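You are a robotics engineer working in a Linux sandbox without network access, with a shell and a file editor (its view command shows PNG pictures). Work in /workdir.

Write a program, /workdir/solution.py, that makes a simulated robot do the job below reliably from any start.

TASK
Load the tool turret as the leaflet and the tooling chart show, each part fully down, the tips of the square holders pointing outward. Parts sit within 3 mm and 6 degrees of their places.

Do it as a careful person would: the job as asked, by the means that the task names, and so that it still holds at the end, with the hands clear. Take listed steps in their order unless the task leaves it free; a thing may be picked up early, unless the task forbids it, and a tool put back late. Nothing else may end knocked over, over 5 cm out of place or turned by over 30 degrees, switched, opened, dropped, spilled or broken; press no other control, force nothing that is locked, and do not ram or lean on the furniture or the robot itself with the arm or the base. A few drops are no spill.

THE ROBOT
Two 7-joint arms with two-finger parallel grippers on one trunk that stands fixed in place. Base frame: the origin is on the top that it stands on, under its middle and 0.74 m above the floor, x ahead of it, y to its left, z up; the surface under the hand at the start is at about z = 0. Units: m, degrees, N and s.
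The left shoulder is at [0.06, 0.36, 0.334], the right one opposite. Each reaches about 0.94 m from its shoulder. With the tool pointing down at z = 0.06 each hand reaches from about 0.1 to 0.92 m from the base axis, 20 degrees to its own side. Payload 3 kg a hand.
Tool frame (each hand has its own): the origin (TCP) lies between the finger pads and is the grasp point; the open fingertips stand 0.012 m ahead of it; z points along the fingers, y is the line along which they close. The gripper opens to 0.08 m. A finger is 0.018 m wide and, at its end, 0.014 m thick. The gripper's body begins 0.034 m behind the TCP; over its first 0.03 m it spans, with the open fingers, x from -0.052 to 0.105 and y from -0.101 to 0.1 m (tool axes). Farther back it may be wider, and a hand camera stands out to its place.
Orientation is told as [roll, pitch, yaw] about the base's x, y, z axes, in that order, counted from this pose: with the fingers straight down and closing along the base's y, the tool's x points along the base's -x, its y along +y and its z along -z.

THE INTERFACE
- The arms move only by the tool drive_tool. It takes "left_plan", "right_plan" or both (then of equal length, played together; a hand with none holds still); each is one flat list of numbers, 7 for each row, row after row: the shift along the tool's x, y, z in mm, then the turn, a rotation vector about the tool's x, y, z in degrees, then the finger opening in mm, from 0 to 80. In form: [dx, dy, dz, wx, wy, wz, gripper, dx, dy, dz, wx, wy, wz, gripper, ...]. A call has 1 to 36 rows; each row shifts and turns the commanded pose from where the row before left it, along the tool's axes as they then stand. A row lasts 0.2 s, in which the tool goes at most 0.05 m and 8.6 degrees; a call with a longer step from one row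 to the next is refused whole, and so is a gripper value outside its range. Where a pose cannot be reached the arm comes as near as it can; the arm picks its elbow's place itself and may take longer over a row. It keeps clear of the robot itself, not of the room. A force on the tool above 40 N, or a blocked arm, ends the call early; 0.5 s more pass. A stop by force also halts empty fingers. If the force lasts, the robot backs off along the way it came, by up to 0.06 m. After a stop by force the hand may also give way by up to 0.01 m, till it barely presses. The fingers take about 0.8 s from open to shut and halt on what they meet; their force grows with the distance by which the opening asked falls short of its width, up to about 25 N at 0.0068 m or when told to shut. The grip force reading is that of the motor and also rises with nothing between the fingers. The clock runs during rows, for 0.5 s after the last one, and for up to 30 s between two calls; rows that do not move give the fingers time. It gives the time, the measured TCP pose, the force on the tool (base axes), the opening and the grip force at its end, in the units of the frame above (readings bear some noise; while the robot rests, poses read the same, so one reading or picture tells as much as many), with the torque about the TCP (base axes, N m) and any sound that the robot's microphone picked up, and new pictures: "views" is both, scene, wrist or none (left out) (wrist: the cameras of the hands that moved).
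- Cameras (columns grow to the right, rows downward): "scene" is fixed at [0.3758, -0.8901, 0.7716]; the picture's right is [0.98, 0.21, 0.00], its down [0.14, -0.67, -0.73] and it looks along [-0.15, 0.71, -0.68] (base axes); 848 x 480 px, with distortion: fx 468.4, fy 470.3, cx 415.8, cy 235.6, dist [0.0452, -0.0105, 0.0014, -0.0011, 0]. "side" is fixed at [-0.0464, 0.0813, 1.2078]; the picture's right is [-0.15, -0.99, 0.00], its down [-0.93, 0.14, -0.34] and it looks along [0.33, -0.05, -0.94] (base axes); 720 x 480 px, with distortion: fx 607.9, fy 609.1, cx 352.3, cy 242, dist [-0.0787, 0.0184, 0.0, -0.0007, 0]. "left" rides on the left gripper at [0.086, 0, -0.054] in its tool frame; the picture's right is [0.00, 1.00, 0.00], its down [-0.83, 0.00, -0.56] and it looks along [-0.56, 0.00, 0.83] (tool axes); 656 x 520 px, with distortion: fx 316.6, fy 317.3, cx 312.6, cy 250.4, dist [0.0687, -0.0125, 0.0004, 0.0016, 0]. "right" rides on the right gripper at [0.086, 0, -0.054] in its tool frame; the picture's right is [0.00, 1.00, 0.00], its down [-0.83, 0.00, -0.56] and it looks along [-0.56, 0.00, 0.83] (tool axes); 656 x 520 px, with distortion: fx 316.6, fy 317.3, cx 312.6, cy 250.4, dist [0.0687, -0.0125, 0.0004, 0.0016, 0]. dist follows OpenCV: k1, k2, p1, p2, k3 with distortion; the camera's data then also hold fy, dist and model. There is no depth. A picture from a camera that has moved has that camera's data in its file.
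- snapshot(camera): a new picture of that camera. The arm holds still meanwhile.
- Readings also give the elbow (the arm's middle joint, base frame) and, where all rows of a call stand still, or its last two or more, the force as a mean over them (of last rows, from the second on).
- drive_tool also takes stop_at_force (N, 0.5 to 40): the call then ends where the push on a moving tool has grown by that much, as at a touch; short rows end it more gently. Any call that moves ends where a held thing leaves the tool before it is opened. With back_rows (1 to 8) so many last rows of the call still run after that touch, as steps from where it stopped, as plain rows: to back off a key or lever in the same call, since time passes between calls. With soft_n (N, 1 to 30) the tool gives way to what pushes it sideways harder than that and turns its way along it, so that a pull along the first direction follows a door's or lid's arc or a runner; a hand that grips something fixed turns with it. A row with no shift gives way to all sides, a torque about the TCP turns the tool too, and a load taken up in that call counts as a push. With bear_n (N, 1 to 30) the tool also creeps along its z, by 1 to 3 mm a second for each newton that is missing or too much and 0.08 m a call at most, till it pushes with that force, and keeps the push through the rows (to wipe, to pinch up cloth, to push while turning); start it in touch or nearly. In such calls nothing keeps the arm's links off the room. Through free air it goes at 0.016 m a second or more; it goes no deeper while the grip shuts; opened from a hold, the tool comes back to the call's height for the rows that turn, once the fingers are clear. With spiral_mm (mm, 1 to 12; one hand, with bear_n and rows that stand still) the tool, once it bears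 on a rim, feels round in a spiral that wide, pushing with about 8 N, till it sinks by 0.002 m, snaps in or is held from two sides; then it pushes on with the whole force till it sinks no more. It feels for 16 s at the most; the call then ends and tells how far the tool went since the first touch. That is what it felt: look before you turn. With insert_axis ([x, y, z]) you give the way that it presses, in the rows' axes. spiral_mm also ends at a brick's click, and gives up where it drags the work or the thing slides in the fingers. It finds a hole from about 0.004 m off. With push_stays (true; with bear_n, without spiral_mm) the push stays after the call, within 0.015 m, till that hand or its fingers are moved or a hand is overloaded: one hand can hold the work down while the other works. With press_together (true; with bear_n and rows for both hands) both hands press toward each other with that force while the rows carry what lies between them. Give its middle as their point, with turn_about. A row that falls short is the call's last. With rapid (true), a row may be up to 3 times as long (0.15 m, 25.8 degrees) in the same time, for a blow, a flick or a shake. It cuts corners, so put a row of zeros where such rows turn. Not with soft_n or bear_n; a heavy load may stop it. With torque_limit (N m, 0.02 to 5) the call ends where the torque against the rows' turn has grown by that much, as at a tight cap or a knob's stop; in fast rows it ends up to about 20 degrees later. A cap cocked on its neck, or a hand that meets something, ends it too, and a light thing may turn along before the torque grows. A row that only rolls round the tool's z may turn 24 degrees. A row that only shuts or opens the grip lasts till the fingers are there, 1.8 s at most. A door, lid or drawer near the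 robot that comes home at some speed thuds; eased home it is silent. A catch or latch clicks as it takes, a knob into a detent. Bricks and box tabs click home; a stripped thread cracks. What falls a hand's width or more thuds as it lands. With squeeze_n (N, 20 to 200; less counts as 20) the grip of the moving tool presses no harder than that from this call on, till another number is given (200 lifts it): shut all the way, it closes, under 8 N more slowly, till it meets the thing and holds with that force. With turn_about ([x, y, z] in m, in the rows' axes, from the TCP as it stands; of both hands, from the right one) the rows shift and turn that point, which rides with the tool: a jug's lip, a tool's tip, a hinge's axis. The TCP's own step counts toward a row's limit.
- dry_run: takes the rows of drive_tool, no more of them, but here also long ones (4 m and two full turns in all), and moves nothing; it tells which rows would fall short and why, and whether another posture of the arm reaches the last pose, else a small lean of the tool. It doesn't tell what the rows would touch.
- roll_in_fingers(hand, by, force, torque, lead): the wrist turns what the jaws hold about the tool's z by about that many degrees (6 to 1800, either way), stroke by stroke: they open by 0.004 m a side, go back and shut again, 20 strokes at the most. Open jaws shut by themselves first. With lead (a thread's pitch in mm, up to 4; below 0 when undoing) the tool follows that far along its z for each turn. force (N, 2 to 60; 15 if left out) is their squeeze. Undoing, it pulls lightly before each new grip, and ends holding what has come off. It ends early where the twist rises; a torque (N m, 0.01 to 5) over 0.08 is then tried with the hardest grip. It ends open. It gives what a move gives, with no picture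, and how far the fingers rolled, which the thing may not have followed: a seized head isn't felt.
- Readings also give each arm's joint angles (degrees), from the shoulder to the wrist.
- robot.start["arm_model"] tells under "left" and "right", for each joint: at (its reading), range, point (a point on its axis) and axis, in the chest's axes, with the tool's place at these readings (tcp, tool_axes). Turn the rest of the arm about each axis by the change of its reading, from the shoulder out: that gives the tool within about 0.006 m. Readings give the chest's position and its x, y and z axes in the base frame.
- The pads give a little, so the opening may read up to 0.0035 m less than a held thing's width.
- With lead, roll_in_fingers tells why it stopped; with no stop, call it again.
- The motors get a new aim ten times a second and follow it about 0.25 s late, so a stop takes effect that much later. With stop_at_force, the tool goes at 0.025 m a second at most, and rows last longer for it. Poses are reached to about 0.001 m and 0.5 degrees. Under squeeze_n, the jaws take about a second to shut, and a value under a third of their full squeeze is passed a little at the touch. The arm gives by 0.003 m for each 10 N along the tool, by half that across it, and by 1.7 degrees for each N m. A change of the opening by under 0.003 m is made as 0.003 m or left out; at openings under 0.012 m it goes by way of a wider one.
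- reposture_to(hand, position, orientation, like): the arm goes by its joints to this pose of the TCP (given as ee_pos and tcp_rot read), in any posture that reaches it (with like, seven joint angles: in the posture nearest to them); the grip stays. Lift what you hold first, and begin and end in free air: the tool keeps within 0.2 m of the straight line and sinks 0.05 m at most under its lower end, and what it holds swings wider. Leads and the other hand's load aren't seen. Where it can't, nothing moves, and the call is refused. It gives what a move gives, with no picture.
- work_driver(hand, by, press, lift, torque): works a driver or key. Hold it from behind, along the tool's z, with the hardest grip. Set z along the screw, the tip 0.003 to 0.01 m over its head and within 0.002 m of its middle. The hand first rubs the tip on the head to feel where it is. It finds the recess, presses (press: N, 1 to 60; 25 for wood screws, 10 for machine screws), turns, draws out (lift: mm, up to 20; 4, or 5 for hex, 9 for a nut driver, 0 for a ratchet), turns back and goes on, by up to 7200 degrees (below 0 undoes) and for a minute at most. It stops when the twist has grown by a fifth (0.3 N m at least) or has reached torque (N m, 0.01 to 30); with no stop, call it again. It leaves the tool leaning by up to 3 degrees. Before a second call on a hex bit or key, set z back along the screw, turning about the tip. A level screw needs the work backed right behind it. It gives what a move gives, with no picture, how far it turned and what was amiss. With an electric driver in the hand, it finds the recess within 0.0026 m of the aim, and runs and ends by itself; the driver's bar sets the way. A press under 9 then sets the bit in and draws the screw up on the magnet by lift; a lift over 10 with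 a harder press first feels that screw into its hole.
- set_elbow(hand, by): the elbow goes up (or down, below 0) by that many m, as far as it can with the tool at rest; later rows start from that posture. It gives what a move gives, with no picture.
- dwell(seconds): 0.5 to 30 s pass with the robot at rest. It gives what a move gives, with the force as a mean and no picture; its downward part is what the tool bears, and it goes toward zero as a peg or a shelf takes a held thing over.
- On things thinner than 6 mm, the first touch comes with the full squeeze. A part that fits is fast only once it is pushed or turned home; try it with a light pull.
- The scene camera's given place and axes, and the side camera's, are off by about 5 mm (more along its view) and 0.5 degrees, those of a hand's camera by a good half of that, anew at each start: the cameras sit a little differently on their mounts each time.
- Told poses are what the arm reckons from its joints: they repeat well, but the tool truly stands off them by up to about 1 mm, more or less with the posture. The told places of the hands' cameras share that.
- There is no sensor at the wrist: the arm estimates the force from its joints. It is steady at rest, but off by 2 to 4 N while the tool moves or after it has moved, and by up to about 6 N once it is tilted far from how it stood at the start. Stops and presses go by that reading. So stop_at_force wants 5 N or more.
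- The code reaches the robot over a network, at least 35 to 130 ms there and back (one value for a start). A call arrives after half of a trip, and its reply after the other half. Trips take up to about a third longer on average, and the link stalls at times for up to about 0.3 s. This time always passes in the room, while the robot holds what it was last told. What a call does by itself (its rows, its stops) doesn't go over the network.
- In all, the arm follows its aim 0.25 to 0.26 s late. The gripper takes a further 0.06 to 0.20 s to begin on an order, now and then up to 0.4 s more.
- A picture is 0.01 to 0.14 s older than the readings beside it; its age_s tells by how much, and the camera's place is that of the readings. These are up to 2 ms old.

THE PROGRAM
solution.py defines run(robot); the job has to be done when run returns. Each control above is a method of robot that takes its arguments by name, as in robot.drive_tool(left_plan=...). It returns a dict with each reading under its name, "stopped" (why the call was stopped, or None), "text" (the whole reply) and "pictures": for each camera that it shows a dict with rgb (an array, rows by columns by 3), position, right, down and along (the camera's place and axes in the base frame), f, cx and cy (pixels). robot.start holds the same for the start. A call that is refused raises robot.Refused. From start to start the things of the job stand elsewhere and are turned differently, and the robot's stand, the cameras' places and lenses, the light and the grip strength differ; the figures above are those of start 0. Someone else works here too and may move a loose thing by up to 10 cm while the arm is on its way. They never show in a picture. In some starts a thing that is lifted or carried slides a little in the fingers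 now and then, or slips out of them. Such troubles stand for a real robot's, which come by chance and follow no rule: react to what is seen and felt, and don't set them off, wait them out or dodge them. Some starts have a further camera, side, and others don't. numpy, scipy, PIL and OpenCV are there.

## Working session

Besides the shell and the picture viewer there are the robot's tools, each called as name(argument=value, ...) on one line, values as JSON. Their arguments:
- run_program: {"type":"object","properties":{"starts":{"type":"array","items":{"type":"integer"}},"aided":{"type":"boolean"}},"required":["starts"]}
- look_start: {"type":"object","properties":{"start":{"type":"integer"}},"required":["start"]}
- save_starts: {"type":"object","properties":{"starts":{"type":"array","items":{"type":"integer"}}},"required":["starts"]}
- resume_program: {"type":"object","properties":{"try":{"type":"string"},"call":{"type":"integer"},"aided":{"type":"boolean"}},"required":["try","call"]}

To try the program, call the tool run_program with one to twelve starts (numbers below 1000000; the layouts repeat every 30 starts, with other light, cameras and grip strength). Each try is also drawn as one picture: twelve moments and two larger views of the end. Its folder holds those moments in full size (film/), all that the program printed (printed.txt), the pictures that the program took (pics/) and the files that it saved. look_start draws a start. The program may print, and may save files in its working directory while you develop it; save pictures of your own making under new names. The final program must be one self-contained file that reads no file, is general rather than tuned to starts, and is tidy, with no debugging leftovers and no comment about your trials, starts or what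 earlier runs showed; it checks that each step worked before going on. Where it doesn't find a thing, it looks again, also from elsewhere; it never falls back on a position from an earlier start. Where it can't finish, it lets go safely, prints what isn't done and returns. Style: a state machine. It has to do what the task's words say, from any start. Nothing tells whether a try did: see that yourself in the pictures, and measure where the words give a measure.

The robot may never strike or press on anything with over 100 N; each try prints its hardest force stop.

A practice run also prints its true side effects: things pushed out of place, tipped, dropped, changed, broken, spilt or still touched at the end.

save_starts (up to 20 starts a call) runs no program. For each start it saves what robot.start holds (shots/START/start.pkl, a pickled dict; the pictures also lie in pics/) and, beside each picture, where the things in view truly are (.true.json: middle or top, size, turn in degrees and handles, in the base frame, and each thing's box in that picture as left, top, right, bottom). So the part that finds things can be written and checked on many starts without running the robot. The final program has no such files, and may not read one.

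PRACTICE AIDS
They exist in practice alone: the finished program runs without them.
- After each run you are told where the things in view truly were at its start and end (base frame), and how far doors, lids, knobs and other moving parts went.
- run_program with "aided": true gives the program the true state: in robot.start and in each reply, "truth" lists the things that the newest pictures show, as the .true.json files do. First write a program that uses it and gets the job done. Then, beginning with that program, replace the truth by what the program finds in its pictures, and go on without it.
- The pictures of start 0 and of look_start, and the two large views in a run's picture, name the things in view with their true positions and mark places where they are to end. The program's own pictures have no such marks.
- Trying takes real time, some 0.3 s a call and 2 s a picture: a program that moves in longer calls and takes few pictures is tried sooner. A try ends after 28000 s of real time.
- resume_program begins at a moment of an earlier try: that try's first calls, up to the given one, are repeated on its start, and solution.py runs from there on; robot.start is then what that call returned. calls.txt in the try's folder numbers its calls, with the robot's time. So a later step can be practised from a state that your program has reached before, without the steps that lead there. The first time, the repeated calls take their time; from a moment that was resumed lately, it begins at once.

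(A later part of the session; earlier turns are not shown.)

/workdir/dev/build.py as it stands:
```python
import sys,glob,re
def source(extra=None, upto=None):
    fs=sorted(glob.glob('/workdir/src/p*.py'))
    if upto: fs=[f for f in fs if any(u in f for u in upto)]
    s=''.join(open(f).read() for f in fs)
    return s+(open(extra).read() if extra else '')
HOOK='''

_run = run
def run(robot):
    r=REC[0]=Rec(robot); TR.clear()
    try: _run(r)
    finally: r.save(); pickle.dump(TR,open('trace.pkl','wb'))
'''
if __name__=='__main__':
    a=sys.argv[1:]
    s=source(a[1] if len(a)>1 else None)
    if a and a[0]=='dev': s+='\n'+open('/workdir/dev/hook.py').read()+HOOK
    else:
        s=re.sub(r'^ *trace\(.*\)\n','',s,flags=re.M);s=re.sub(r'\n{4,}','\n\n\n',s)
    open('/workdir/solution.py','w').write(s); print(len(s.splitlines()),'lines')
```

```bash
cd /workdir; python dev/build.py final; python dev/lint.py; sed -n 1,560p solution.py
```

```text
2233 lines
2233 lines; 0 over 120
"""Load the tool turret as the leaflet and the tooling chart show.

The hand cameras survey the bench and are calibrated on the turret. A state machine then takes
the leaflet's steps in order: it plans a carry, looks closely, grips, measures the part in the
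fingers, sets it down, and checks the result. Lengths are in metres, angles in radians.
"""
import contextlib
import enum
import functools
import itertools
from collections import Counter, defaultdict, namedtuple

import cv2
import numpy as np
from scipy import ndimage
from scipy.optimize import linear_sum_assignment
from scipy.sparse.csgraph import dijkstra
from scipy.spatial.transform import Rotation


# ---------------------------------------------------------------------------------- geometry

X, Z = np.eye(3)[[0, 2]]
rad = np.radians
SPHERE = np.array([way / np.linalg.norm(way) for way in itertools.product((-1, 0, 1), repeat=3) if any(way)])


def turn(axis, angle):
    """Rotation matrices about the x (0), y (1) or z (2) axis; angle may be an array."""
    angle = np.asarray(angle, float)
    i, j = (axis + 1) % 3, (axis + 2) % 3
    out = np.zeros(angle.shape + (3, 3))
    out[..., axis, axis] = 1
    out[..., i, i] = out[..., j, j] = np.cos(angle)
    out[..., j, i] = np.sin(angle)
    out[..., i, j] = -out[..., j, i]
    return out


def frame(place=(0, 0, 0), axes=np.eye(3)):
    """Homogeneous poses from places and rotation matrices, which broadcast."""
    place, axes = np.asarray(place, float), np.asarray(axes, float)
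    out = np.zeros(np.broadcast_shapes(place.shape[:-1], axes.shape[:-2]) + (4, 4))
    out[..., :3, :3], out[..., :3, 3], out[..., 3, 3] = axes, place, 1
    return out


def spun(angle):
    return frame(axes=turn(2, angle))


def inverse(pose):
    axes = np.swapaxes(pose[..., :3, :3], -1, -2)
    return frame(-(axes @ pose[..., :3, 3:])[..., 0], axes)


def apply(pose, points):
    return points @ np.swapaxes(pose[..., :3, :3], -1, -2) + pose[..., None, :3, 3]


def shifted(pose, by):
    return frame(by) @ pose


def twist(six):
    """The poses given by a shift and a rotation vector."""
    six = np.asarray(six, float)
    axes = Rotation.from_rotvec(six[..., 3:].reshape(-1, 3)).as_matrix()
    return frame(six[..., :3], axes.reshape(six.shape[:-1] + (3, 3)))


def rotvec(axes):
    return Rotation.from_matrix(axes).as_rotvec()


def norm(vectors):
    return np.sqrt((np.asarray(vectors) ** 2).sum(-1))


def angle_between(a, b):
    return np.arccos(np.clip(np.dot(a, b) / norm(a) / norm(b), -1, 1))


def between(start, end, count):
    """count poses on the straight way from start (left out) to end."""
    share = np.arange(1, count + 1)[:, None] / count
    swing = Rotation.from_rotvec(share * rotvec(start[:3, :3].T @ end[:3, :3])).as_matrix()
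    return frame(start[:3, 3] + share * (end[:3, 3] - start[:3, 3]), start[:3, :3] @ swing)


def circle(radius, count=32, phase=0.0):
    angles = phase + np.arange(count) * 2 * np.pi / count
    return radius * np.c_[np.cos(angles), np.sin(angles)]


def oblong(x0, x1, y0, y1, cut=0.0):
    """Corners of a rectangle, anticlockwise, with the corners cut off by so much."""
    if not cut:
        return np.array([(x1, y0), (x1, y1), (x0, y1), (x0, y0)])
    return np.array([(x1, y0 + cut), (x1, y1 - cut), (x1 - cut, y1), (x0 + cut, y1),
                     (x0, y1 - cut), (x0, y0 + cut), (x0 + cut, y0), (x1 - cut, y0)])


def at_height(corners, z):
    return np.c_[corners, np.full(len(corners), z)]


class Solid:
    """A cylinder (section: a radius) or a convex prism (section: corners) in its own frame."""

    def __init__(self, section, low, high, colour="any", bevels=(0.0, 0.0), pose=np.eye(4), taper=1):
        self.round = np.isscalar(section)
        self.corners = circle(section, 48) if self.round else np.asarray(section, float)
        self.radius = norm(self.corners).max()
        self.low, self.high, self.colour = low, high, colour
        self.pose, self.inward = pose, inverse(pose)
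        sides = np.roll(self.corners, -1, 0) - self.corners
        self.normals = np.c_[sides[:, 1], -sides[:, 0]] / norm(sides)[:, None]
        self.offsets = (self.normals * self.corners).sum(1)
        rings = []
        for z, bevel, way in zip((low, high), bevels, (1, -taper)):
            rings.append(at_height(self.corners, z + way * bevel))
            if bevel:
                rings.append(at_height(self.corners * (1 - bevel / self.offsets.min()), z))
        self.vertices = apply(pose, np.vstack(rings))
        self.middle = (self.vertices.min(0) + self.vertices.max(0)) / 2

    def surface(self, spacing):
        """Points all over the surface."""
        def steps(a, b):
            return np.linspace(a, b, int(np.ceil(norm(np.atleast_1d(b - a)) / spacing)) + 1)
        if self.round:
            rim = circle(self.radius, max(8, int(2 * np.pi * self.radius / spacing)))
        else:
            rim = np.vstack([steps(a, b)[:-1] for a, b in zip(self.corners, np.roll(self.corners, -1, 0))])
        grid = np.array(list(itertools.product(*map(steps, rim.min(0), rim.max(0)))))
        grid = grid[self.sideways(grid) < -spacing / 3]
        layers = [at_height(rim, z) for z in steps(self.low, self.high)]
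        return apply(self.pose, np.vstack(layers + [at_height(grid, self.low), at_height(grid, self.high)]))

    def sideways(self, points):
        if self.round:
            return np.hypot(points[..., 0], points[..., 1]) - self.radius
        return functools.reduce(np.maximum, (points[..., 0] * nx + points[..., 1] * ny - offset
                                             for (nx, ny), offset in zip(self.normals, self.offsets)))

    def distance(self, points):
        points = apply(self.inward, points)
        side = self.sideways(points)
        end = np.maximum(self.low - points[..., 2], points[..., 2] - self.high)
        return np.where((side > 0) & (end > 0), np.hypot(side, end), np.maximum(side, end))

    def entry(self, cameras, rays, grown=0.0):
        """The depth at which each ray (3, n) of cameras at these poses meets the solid, else inf."""
        cameras = (self.inward @ cameras).astype(np.float32)
        ox, oy, oz = np.moveaxis(cameras[..., :3, 3:], -2, 0)
        rx, ry, rz = np.moveaxis(cameras[..., :3, :3], -2, 0) @ rays + 1e-9
        ends = [(float(z) - oz) / rz for z in (self.low - grown, self.high + grown)]
        near, far = np.minimum(*ends), np.maximum(*ends)
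        if self.round:
            a, b = rx * rx + ry * ry, ox * rx + oy * ry
            root = np.sqrt(np.maximum(b * b - a * (ox * ox + oy * oy - float(self.radius + grown) ** 2), 0))
            near, far = np.maximum(near, (-b - root) / a), np.minimum(far, (root - b) / a)
        else:
            for (nx, ny), offset in zip(self.normals.tolist(), self.offsets.tolist()):
                rate = rx * nx + ry * ny + 3e-13
                reach = (offset + grown - ox * nx - oy * ny) / rate
                near = np.maximum(near, reach * (rate < 0))
                far = np.minimum(far, np.where(rate > 0, reach, np.inf))
        return np.where((near < far) & (near > 0) & (self.high - self.low > -2 * grown), near, np.inf)


def box(x0, x1, y0, y1, low, high, colour="any"):
    return Solid(oblong(x0, x1, y0, y1), low, high, colour)


def profile_xz(corners, half_width, colour="any"):
    """A prism whose section lies in the x-z plane."""
    return Solid(corners, -half_width, half_width, colour, pose=frame(axes=turn(0, np.pi / 2)))


# ---------------------------------------------------------------------- the things of the job

Socket = namedtuple("Socket", "x y top floor radius")
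Hold = namedtuple("Hold", "width heights offsets ways", defaults=((0.0, 0.0045, 0.008), (np.eye(3),)))
CROSSWISE, ENDWISE = turn(2, np.pi / 2), turn(0, np.pi / 2)   # the fingers close along the part's x or z, not its y


class Kind:
    """The shape of a sort of thing. Its z axis points up when it stands, from its foot at 0.

    key is the solid that shows best. faces are flat shapes on the solids, and lit ones those that stand out
    only when they are turned up to the light. lying gives tilt and spin of the other ways in which it can rest,
    and guards are zones that the robot will not enter.
    """

    def __init__(self, name, solids, key=0, faces=(), lit=(), sockets=(), holds=(), lying=(), guards=()):
        self.name, self.solids, self.faces, self.sockets, self.holds = name, solids, list(faces), sockets, holds
        self.symmetric = all(solid.round for solid in solids)
        self.rests = [turn(1, rad(tilt)) @ turn(2, rad(spin)) for tilt, spin in [(0, 0), *lying]]
        self.vertices = np.vstack([solid.vertices for solid in solids + self.faces])
        self.length = self.vertices[:, 2].max()
        self.middle = Z * self.length / 2
        self.end_for_end = frame(Z * self.length, turn(0, np.pi))
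        self.size = norm(self.vertices - self.middle).max()
        self.shank, self.key, self.lit, self.guards = solids[0], solids[key], list(lit), list(guards)

    def shapes(self, pose):
        """All that shows of a thing of this kind at the pose."""
        return self.solids + (self.lit if pose[2, 2] > 0.7 else []) + self.faces

    def surface(self):
        return np.vstack([solid.surface(0.008) for solid in self.solids])

    def resting(self, xy, axes, level=0.0):
        """Poses with the key solid over xy and the lowest point at that level."""
        place = -(axes @ self.key.middle)
        place[..., :2] += xy
        place[..., 2] = level - (axes[..., 2, :] @ self.vertices.T).min(-1)
        return frame(place, axes)


def face(section, z, colour, xy=(0, 0)):
    return Solid(section, z, z + 0.0002, colour, pose=frame((*xy, 0)))


def shank(length, colour="steel bench dark", radius=0.01):
    return Solid(radius, 0, length, colour, (0.001, 0))


ROUND = Kind("round holder", [shank(0.032), Solid(0.0195, 0.032, 0.068, "black dark navy", (0.001, 0.001))], 1,
             faces=[face(0.0108, 0.068, "dark")], lit=[face(0.0188, 0.0679, "black sheen")],
             sockets=[Socket(0, 0, 0.068, 0.04, 0.0108)],
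             holds=[Hold(0.039, (0.054, 0.06, 0.046, 0.038)), Hold(0.02, (0.012, 0.004)),
                    Hold(0.068, (0.034,), ways=[ENDWISE])],
             lying=[(90, 0), (180, 0)])
SQUARE = Kind("square holder",
              [shank(0.032),
               Solid(oblong(-0.02, 0.02, -0.02, 0.02, 0.0015), 0.032, 0.062, "grey black dark navy", (0.001, 0.001)),
               Solid([(0.02, -0.006), (0.039, -0.006), (0.044, 0.006), (0.02, 0.006)], 0.047, 0.059, "black dark"),
               Solid([(0.034, -0.005), (0.04, -0.005), (0.044, 0.005), (0.034, 0.005)], 0.059, 0.062, "gold")], 1,
              faces=[face(0.004, 0.0648, "black", (x, 0)) for x in (-0.009, 0.009)],
              lit=[face(oblong(-0.019, 0.019, -0.019, 0.019), 0.062, "grey")],
              holds=[Hold(0.04, (0.049, 0.055, 0.06), (0.0, 0.008)),
                     Hold(0.04, (0.037, 0.047, 0.056), (0.016, 0.019, 0.022), [CROSSWISE]),
                     Hold(0.012, (0.053, 0.059), (0.032,)), Hold(0.02, (0.012,), (0.0,), [np.eye(3), CROSSWISE]),
                     Hold(0.064, (0.032,), (0.0,), [ENDWISE])],
              lying=[(90, 90), (90, 180), (90, 270), (169, 90), (169, 270), (180, 0)])
STOPPER = Kind("red stopper",
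               [Solid(0.01, 0, 0.02, "red", (0.0018, 0)), Solid(0.017, 0.02, 0.025, "red", (0.0006, 0.0006)),
                Solid(0.01, 0.025, 0.044, "red", (0, 0.0018))], 1,
               holds=[Hold(0.02, (0.037, 0.04, 0.043)), Hold(0.02, (0.008, 0.005, 0.002)),
                      Hold(0.044, (0.022,), ways=[ENDWISE])],
               lying=[(70, 0), (90, 0), (180, 0)])
SLEEVE = Kind("sleeve", [shank(0.026, "gold"), Solid(0.014, 0.026, 0.038, "gold", (0.0005, 0.001))], 1,
              faces=[face(0.0068, 0.038, "brown")], sockets=[Socket(0, 0, 0.038, -0.002, 0.0068)],
              holds=[Hold(0.028, (0.0375, 0.041, 0.033)), Hold(0.02, (0.008, 0.002)),
                     Hold(0.038, (0.019,), ways=[ENDWISE])],
              lying=[(81, 0), (180, 0)])
STOP = Kind("stock stop", [shank(0.046), Solid(0.016, 0.046, 0.068, "blue", (0.0005, 0.003))], 1,
            holds=[Hold(0.032, (0.056, 0.062, 0.05)), Hold(0.02, (0.028, 0.014, 0.004)),
                   Hold(0.068, (0.034,), ways=[ENDWISE])],
            lying=[(83, 0), (180, 0)])
DRILL = Kind("twist drill", [Solid(0.006, 0, 0.116, "black", (0.001, 0.003))],
             holds=[Hold(0.012, (0.091, 0.1, 0.075, 0.055, 0.108, 0.032, 0.01))], lying=[(90, 0)])
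REAMER = Kind("reamer", [shank(0.06, "steel cream", 0.006), Solid(0.0065, 0.06, 0.09, "steel black")],
              holds=[Hold(0.013, (0.066, 0.076, 0.085)), Hold(0.012, (0.045, 0.025, 0.007))], lying=[(90, 0)])
BORING_BAR = Kind("boring bar", [Solid(0.01, 0, 0.052, "steel cream", (0.001, 0.003), taper=3),
                                 Solid(0.007, 0.052, 0.08, "steel"), Solid(0.007, 0.08, 0.088, "gold"),
                                 Solid(0.007, 0.088, 0.092, "steel", (0, 0.0015))],
                  holds=[Hold(0.014, (0.068, 0.078, 0.086)), Hold(0.02, (0.038, 0.022, 0.007))], lying=[(90, 0)])
RODS = [DRILL, BORING_BAR, REAMER]

# A stopper looks the same either way up, but for its flange, which lies half a millimetre toward the knob.
PIN = Kind("stopper's pin", [Solid(0.01, 0, 0.044, "red", (0.0018, 0.0018))],
           faces=[face(*ring, "red") for ring in ((0.0082, -0.0002), (0.01, 0.0017), (0.01, 0.0421), (0.0082, 0.044))])
FLANGE = Kind("stopper's flange", [Solid(0.017, 0.0195, 0.0245, "red", (0.0006, 0.0006))])

# A square holder looks the same from four sides, but for its tip.
BLOCK, TIP = Kind("square holder's block", SQUARE.solids[:2]), Kind("square holder's tip", SQUARE.solids[2:])

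# The leaflet's steps 2 to 5 with the chart's stations, numbered anticlockwise from the arrow.
STEPS = [[(SQUARE, 1), (SQUARE, 6), (STOPPER, 3), (STOPPER, 8)],
         [(ROUND, 2), (ROUND, 4), (ROUND, 5), (ROUND, 7)],
         [(SLEEVE, 2), (SLEEVE, 5)],
         [(STOP, 7), (BORING_BAR, 4), (REAMER, 5), (DRILL, 2)]]
JOBS = [job for step in STEPS for job in step]
PARTS = Counter(kind for kind, _ in JOBS)

DECK, HUB = 0.056, 0.066
STATIONS = circle(0.086, 8, np.pi)


def octagon(across):
    return circle(across / 2 / np.cos(np.pi / 8), 8, np.pi / 8)


TURRET = Kind("turret", [Solid(octagon(0.228), 0, DECK, "metal dark"), Solid(octagon(0.132), DECK, HUB, "metal"),
                         box(-0.013, 0.013, -0.135, 0.135, 0, 0.008, "blue")],
              faces=[face(octagon(0.228), DECK - 0.0001, "bright")]
              + [face(0.011, DECK, "black grey", xy) for xy in STATIONS]
              + [face(oblong(-0.009, 0.009, -0.009, 0.009), HUB, "paper", xy) for xy in circle(0.053, 8)]
              + [face([(-0.043, 0.0), (-0.032, -0.008), (-0.032, 0.008)], HUB, "gold")],
              sockets=[Socket(x, y, DECK, 0.018, 0.0108) for x, y in STATIONS])


def stand(name, length, width, height, holes):
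    top = oblong(-length / 2, length / 2, -width / 2, width / 2, 0.004)
    return Kind(name, [Solid(top, 0, height, "cream brown")],
                faces=[face(top, height - 0.0001, "cream")]
                + [face(r, height, "brown black", (x, y)) for x, y, r in holes],
                sockets=[Socket(x, y, height, 0.004, r) for x, y, r in holes])


def board(name, width):
    return Kind(name, [profile_xz([(-0.097, 0.002), (-0.093, 0), (0.058, 0.262), (0.054, 0.265)],
                                  width / 2, "paper metal")])


def prop(board):
    """What holds a board up from behind."""
    return Kind("prop", [profile_xz([(-0.09, 0), (0.1, 0), (0.062, 0.26)], board.key.high - 0.002)])


HOLDER_STAND = stand("holder stand", 0.132, 0.132, 0.038,
                     [(x, y, 0.011) for x in (-0.038, 0.038) for y in (-0.038, 0.038)])
TOOL_STAND = stand("tool stand", 0.162, 0.052, 0.032, [(-0.055, 0, 0.011), (0, 0, 0.007), (0.055, 0, 0.011)])
LEAFLET, CHART = BOARDS = board("leaflet", 0.42), board("tooling chart", 0.34)
FURNITURE = Counter({TURRET: 1, LEAFLET: 1, CHART: 1, HOLDER_STAND: 2, TOOL_STAND: 2})
MAST = Kind("camera mast", [Solid(0.052, 0, 0.08), box(-0.115, 0.078, -0.034, 0.034, 0.07, 0.105),
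                            Solid(0.028, 0, 0.9, pose=frame((0, 0, 0.1), turn(1, rad(-11))))])
FOOT = Kind("arm's foot", [Solid(0.073, 0, 0.06, "metal"), Solid(0.064, 0.06, 0.15, "metal"),
                           Solid(oblong(-0.157, 0.025, -0.097, 0.097, 0.01), 0, 0.022, "metal"),
                           Solid(oblong(-0.13, 0.03, -0.088, 0.088, 0.025), 0.022, 0.11, "metal")],
            guards=[Solid(0.094, 0, 0.17)])


class Thing:
    """A thing at a pose in the base frame."""

    def __init__(self, kind, pose=np.eye(4)):
        self.kind, self.pose = kind, pose

    @property
    def middle(self):
        return self.pose[:3, :3] @ self.kind.middle + self.pose[:3, 3]

    @property
    def axis(self):
        return self.pose[:3, 2]

    def distance(self, points, guarded=False):
        local = apply(inverse(self.pose), points)
        return np.min([solid.distance(local) for solid in self.kind.solids + self.kind.guards * guarded], 0)

    def seat(self, socket, kind):
        """The pose of a part of that kind when it is fully down in the socket."""
        wide = [solid.low for solid in kind.solids if solid.radius > socket.radius]
        depth = min([socket.top - socket.floor] + wide)
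        return self.pose @ frame((socket.x, socket.y, socket.top - depth))


def loaded(turret, placed):
    """For each job of the leaflet, its part: the one in `placed`, or else one as it is to sit."""
    parts, hosts = {}, {}
    for kind, station in JOBS:
        if station in hosts:
            pose = hosts[station].seat(hosts[station].kind.sockets[0], kind)
        else:
            socket = TURRET.sockets[station - 1]
            pose = turret.seat(socket, kind) @ spun(np.arctan2(socket.y, socket.x))
        parts[kind, station] = hosts[station] = placed.get((kind, station)) or Thing(kind, pose)
    return parts


def sits(part, pose):
    """Whether the part is at the pose, with a margin to what the task allows."""
    offset = inverse(pose) @ part.pose
    angle = angle_between(offset[:3, 2], Z) if part.kind.symmetric else norm(rotvec(offset[:3, :3]))
    return norm(apply(offset, part.kind.middle[None])[0] - part.kind.middle) < 0.0025 and angle < rad(4.5)


def fits(kind, socket):
    return 0 < socket.radius - kind.shank.radius < 0.002


def clearance(things, points, radii=0.0, enough=0.05):
    """The least gap, at most `enough`, from each set of balls (sets, balls, 3) to things and bench."""
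    gaps = np.minimum((points[..., 2] - radii).min(-1), enough)
    low, high = points.min(-2), points.max(-2)
    for thing in things:
        corners = apply(thing.pose, np.vstack([solid.vertices for solid in thing.kind.solids + thing.kind.guards]))
        near = norm(np.maximum(np.maximum(low - corners.max(0), corners.min(0) - high), 0)) < enough + np.max(radii)
        if near.any():
            gaps[near] = np.minimum(gaps[near], (thing.distance(points[near], True) - radii).min(-1))
    return gaps


# ---------------------------------------------------------------------------------- the robot

DOWN = np.diag([-1.0, 1.0, -1.0])                         # the tool's axes at roll = pitch = yaw = 0
CAMERA = frame((0.086, 0, -0.054), turn(1, rad(-34.2)) @ turn(2, np.pi / 2))
WIDEST = 0.08
PAD = 0.003                                               # the pads' middle lies so far ahead of the TCP
HAND_BODY = [Solid(oblong(-0.023, 0.023, -0.104, 0.104, 0.006), -0.125, -0.034),
             box(-0.053, -0.02, -0.019, 0.019, -0.08, -0.043),
             profile_xz([(0.098, -0.046), (0.072, -0.064), (0.086, -0.083), (0.112, -0.066)], 0.014),
             profile_xz([(0.03, -0.087), (0.03, -0.098), (0.08, -0.077), (0.076, -0.066)], 0.006),
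             Solid(0.046, -0.16, -0.105), box(-0.03, 0.03, -0.1, 0.1, -0.152, -0.108)]
BODY_POINTS = np.vstack([solid.surface(spacing) for solid, spacing
                         in zip(HAND_BODY, (0.011, 0.01, 0.01, 0.012, 0.018, 0.025))])
HAND_BALLS = np.array([(0, y, z) for y in (-0.075, -0.025, 0.025, 0.075) for z in (-0.06, -0.115)]
                      + [(0.09, 0, -0.064), (0.05, 0, -0.08), (-0.03, 0, -0.06), (0, -0.04, -0.01), (0, 0.04, -0.01)])
HAND_RADII = np.array([0.038] * 8 + [0.025, 0.025, 0.032, 0.03, 0.03])

# Balls that fill the right arm's links: the joint, from, to, radius. The left arm is its mirror image.
LINKS = [(0, (0, 0, -0.19), (0, 0, -0.12), 0.058), (0, (0, -0.02, -0.09), (0, -0.07, 0), 0.06),
         (1, (0, 0.07, 0), (0, 0.02, 0.09), 0.06), (1, (0, 0, 0.12), (0, 0, 0.23), 0.06),
         (2, (0, 0, 0.24), (0.0825, 0.052, 0.316), 0.061), (3, (0, -0.052, 0), (-0.0825, 0, 0.09), 0.061),
         (4, (0, 0, -0.28), (0, 0, -0.215), 0.058), (4, (0, 0.04, -0.18), (0, 0.085, -0.09), 0.04),
         (4, (0, 0.08, -0.03), (0, 0.06, 0), 0.052), (5, (0, 0, 0), (-0.088, 0, 0), 0.05),
         (5, (-0.088, 0, -0.045), (-0.088, 0, 0.06), 0.047)]
BALL_JOINT = np.repeat([link[0] for link in LINKS], 3)
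BALL_PLACE = np.vstack([np.linspace(link[1], link[2], 3) for link in LINKS])
BALL_RADII = np.r_[np.repeat([link[3] for link in LINKS], 3), HAND_RADII]
TRUNK, FOREARM, MOVING_LINKS = slice(0, 12), slice(21, None), slice(6, len(BALL_JOINT))
UPPER_ARM, LOWER_ARM, WRIST = np.array([0.0825, 0, 0.316]), np.array([-0.0825, 0, 0.384]), np.array([-0.088, 0, 0.207])


def fingers(opening):
    """The solids of both fingers in the tool frame."""
    solids = []
    for side in (turn(2, np.pi / 2), turn(2, -np.pi / 2)):
        pose = frame(side @ (X * opening / 2), side @ turn(0, np.pi / 2))
        solids += [Solid([(0, -0.006), (0.0145, -0.006), (0.0145, 0.012), (0, 0.012)], -0.009, 0.009, pose=pose),
                   Solid([(0.006, -0.034), (0.027, -0.034), (0.027, -0.027), (0.0145, -0.006), (0.004, -0.006)],
                         -0.0105, 0.0105, pose=pose)]
    return solids


@functools.cache
def finger_points(opening):
    return np.vstack([solid.surface(0.005) for solid in fingers(opening)])


def tool_axes(pitch, yaw):
    return turn(2, yaw) @ turn(1, pitch) @ DOWN


def looking(target, distance, yaw, dip):
    """The tool pose whose camera looks at the target, toward yaw and so far below the horizon."""
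    axes = tool_axes(dip - rad(55.8), yaw) @ CAMERA[:3, :3]
    return frame(target - distance * axes[:, 2], axes) @ inverse(CAMERA)


class Arm:
    """Kinematics and state of one arm."""

    def __init__(self, name, start):
        model = start["arm_model"][name]
        self.name = name
        self.side = 1 if name == "left" else -1
        self.shoulder = np.add(start["chest position"], model["point"][0])
        self.low, self.high = rad(model["range"]).T
        self.signs = np.array([-self.side, 1] * 3 + [-self.side])
        self.mirror = np.array([1, -self.side, 1])
        self.mount = np.eye(4)                            # correction of the camera's told pose
        self.white = None                                 # how the camera shows a grey as light as the bench
        self.asked = WIDEST                               # the opening last asked for
        self.load = None                                  # the part in the fingers, in the tool frame
        self.barred = []                                  # postures to which no way was found
        self.read(start)

    def read(self, reply):
        def value(key):
            return np.array(reply[f"{self.name}_{key}"], float)
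        self.pose = frame(value("ee_pos"), Rotation.from_euler("xyz", value("tcp_rot"), True).as_matrix() @ DOWN)
        self.joints, self.opening = rad(value("joint angles")), float(value("width"))

    def chain(self, joints):
        """Origins and axes of the seven links; the last is the tool."""
        angles = np.moveaxis(joints * self.signs, -1, 0)
        axes = list(itertools.accumulate((turn(2 - i % 2, a) for i, a in enumerate(angles)), np.matmul))
        elbow = self.shoulder + axes[2] @ UPPER_ARM
        wrist = elbow + axes[3] @ LOWER_ARM
        shoulder = np.broadcast_to(self.shoulder, elbow.shape)
        return np.stack([shoulder] * 3 + [elbow, wrist, wrist, wrist + axes[5] @ WRIST], -2), np.stack(axes, -3)

    def tool(self, joints):
        origins, axes = self.chain(joints)
        return frame(origins[..., 6, :], axes[..., 6, :, :])

    def balls(self, joints):
        origins, axes = self.chain(joints)
        links = origins[..., BALL_JOINT, :] + np.einsum("...kij,kj->...ki", axes[..., BALL_JOINT, :, :],
                                                       BALL_PLACE * self.mirror)
        return np.concatenate([links, apply(frame(origins[..., 6, :], axes[..., 6, :, :]), HAND_BALLS)], -2)

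    def slack(self, joints):
        """How far each joint is from its nearer end."""
        return np.minimum(joints - self.low, self.high - joints)

    def postures(self, pose, count=110):
        """Joint angles that reach the pose, for a sweep of the last joint."""
        q7 = np.linspace(self.low[6], self.high[6], count) * self.signs[6]
        hand = pose[:3, :3] @ turn(2, -q7)
        span = pose[:3, 3] - hand @ WRIST - self.shoulder
        bend = ((norm(span) ** 2 - UPPER_ARM @ UPPER_ARM - LOWER_ARM @ LOWER_ARM)
                / (2 * norm(UPPER_ARM) * norm(LOWER_ARM)))
        q4 = np.arccos(np.clip(bend, -1, 1)) + angle_between(UPPER_ARM, LOWER_ARM)
        in_forearm = turn(1, -q4) @ UPPER_ARM + LOWER_ARM
        in_hand = np.einsum("nji,nj->ni", hand, span)
        sine = -in_hand[:, 1] / in_forearm[:, 0]
        valid = (abs(bend) < 1) & (abs(sine) < 1)
        first = np.arcsin(np.clip(sine, -1, 1))
        found = []
        for q5 in (first, np.copysign(np.pi, first) - first):
            q6 = np.arctan2(in_forearm[:, 0] * np.cos(q5), in_forearm[:, 2]) - np.arctan2(in_hand[:, 0], in_hand[:, 2])
            q6 = (q6 + np.pi / 2) % (2 * np.pi) - np.pi / 2
            upper = hand @ turn(1, -q6) @ turn(2, -q5) @ turn(1, -q4)
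            for way in (1, -1):
                joints = self.signs * np.c_[np.arctan2(way * upper[:, 1, 2], way * upper[:, 0, 2]),
                                            way * np.arccos(np.clip(upper[:, 2, 2], -1, 1)),
                                            np.arctan2(way * upper[:, 2, 1], -way * upper[:, 2, 0]), q4, q5, q6, q7]
                found.append(joints[valid & (self.slack(joints).min(1) > rad(1))])
        return np.vstack(found)

    def follow(self, joints, poses):
        """The joint angles along a way of the tool, from each of the given postures, with least motion."""
        path = []
        for pose in poses:
            for _ in range(2):
                origins, axes = self.chain(joints)
                lines = np.stack([axes[..., i, :, 2 - i % 2] for i in range(7)], -2) * self.signs[:, None]
                jacobian = np.concatenate([np.cross(lines, origins[..., 6:, :] - origins), lines], -1)
                error = np.concatenate([pose[..., :3, 3] - origins[..., 6, :],
                                        rotvec(pose[..., :3, :3] @ np.swapaxes(axes[..., 6, :, :], -1, -2))], -1)
                square = np.swapaxes(jacobian, -1, -2) @ jacobian + 1e-6 * np.eye(6)
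                joints = joints + (jacobian @ np.linalg.solve(square, error[..., None]))[..., 0]
            path.append(joints)
        return np.stack(path, -2)

    def own_gap(self, balls):
        """The gap between the forearm and hand and the arm's own shoulder."""
        gaps = norm(balls[..., FOREARM, None, :] - balls[..., None, TRUNK, :])
        return (gaps - BALL_RADII[FOREARM, None] - BALL_RADII[TRUNK]).min((-1, -2))


# ------------------------------------------------------------------------------------ vision

# Ranges of lightness, warmth and greenness: logarithms, against a grey as light as the bench.
COLOURS = {"any": ((-9, 9), (-9, 9), (-9, 9)),
           "bench": ((-1.3, 0.6), (-0.52, -0.21), (-0.1, 0.1)),
           "black": ((-9, -0.25), (-0.21, 0.35), (-0.15, 0.15)),
           "dark": ((-9, -1.0), (-0.36, 0.35), (-0.2, 0.2)),
           "navy": ((-9, -0.8), (-0.56, -0.2), (-0.15, 0.15)),
           "sheen": ((-1.2, 0.05), (-0.15, 0.1), (-0.08, 0.06)),
           "grey": ((-0.6, 0.6), (-0.21, 0.06), (-0.08, 0.06)),
           "metal": ((-1.3, 2), (-0.21, 0.11), (-0.08, 0.06)),
```

```bash
cd /workdir; cp solution.py dev/final_c.py
```

```text
(no output)
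```

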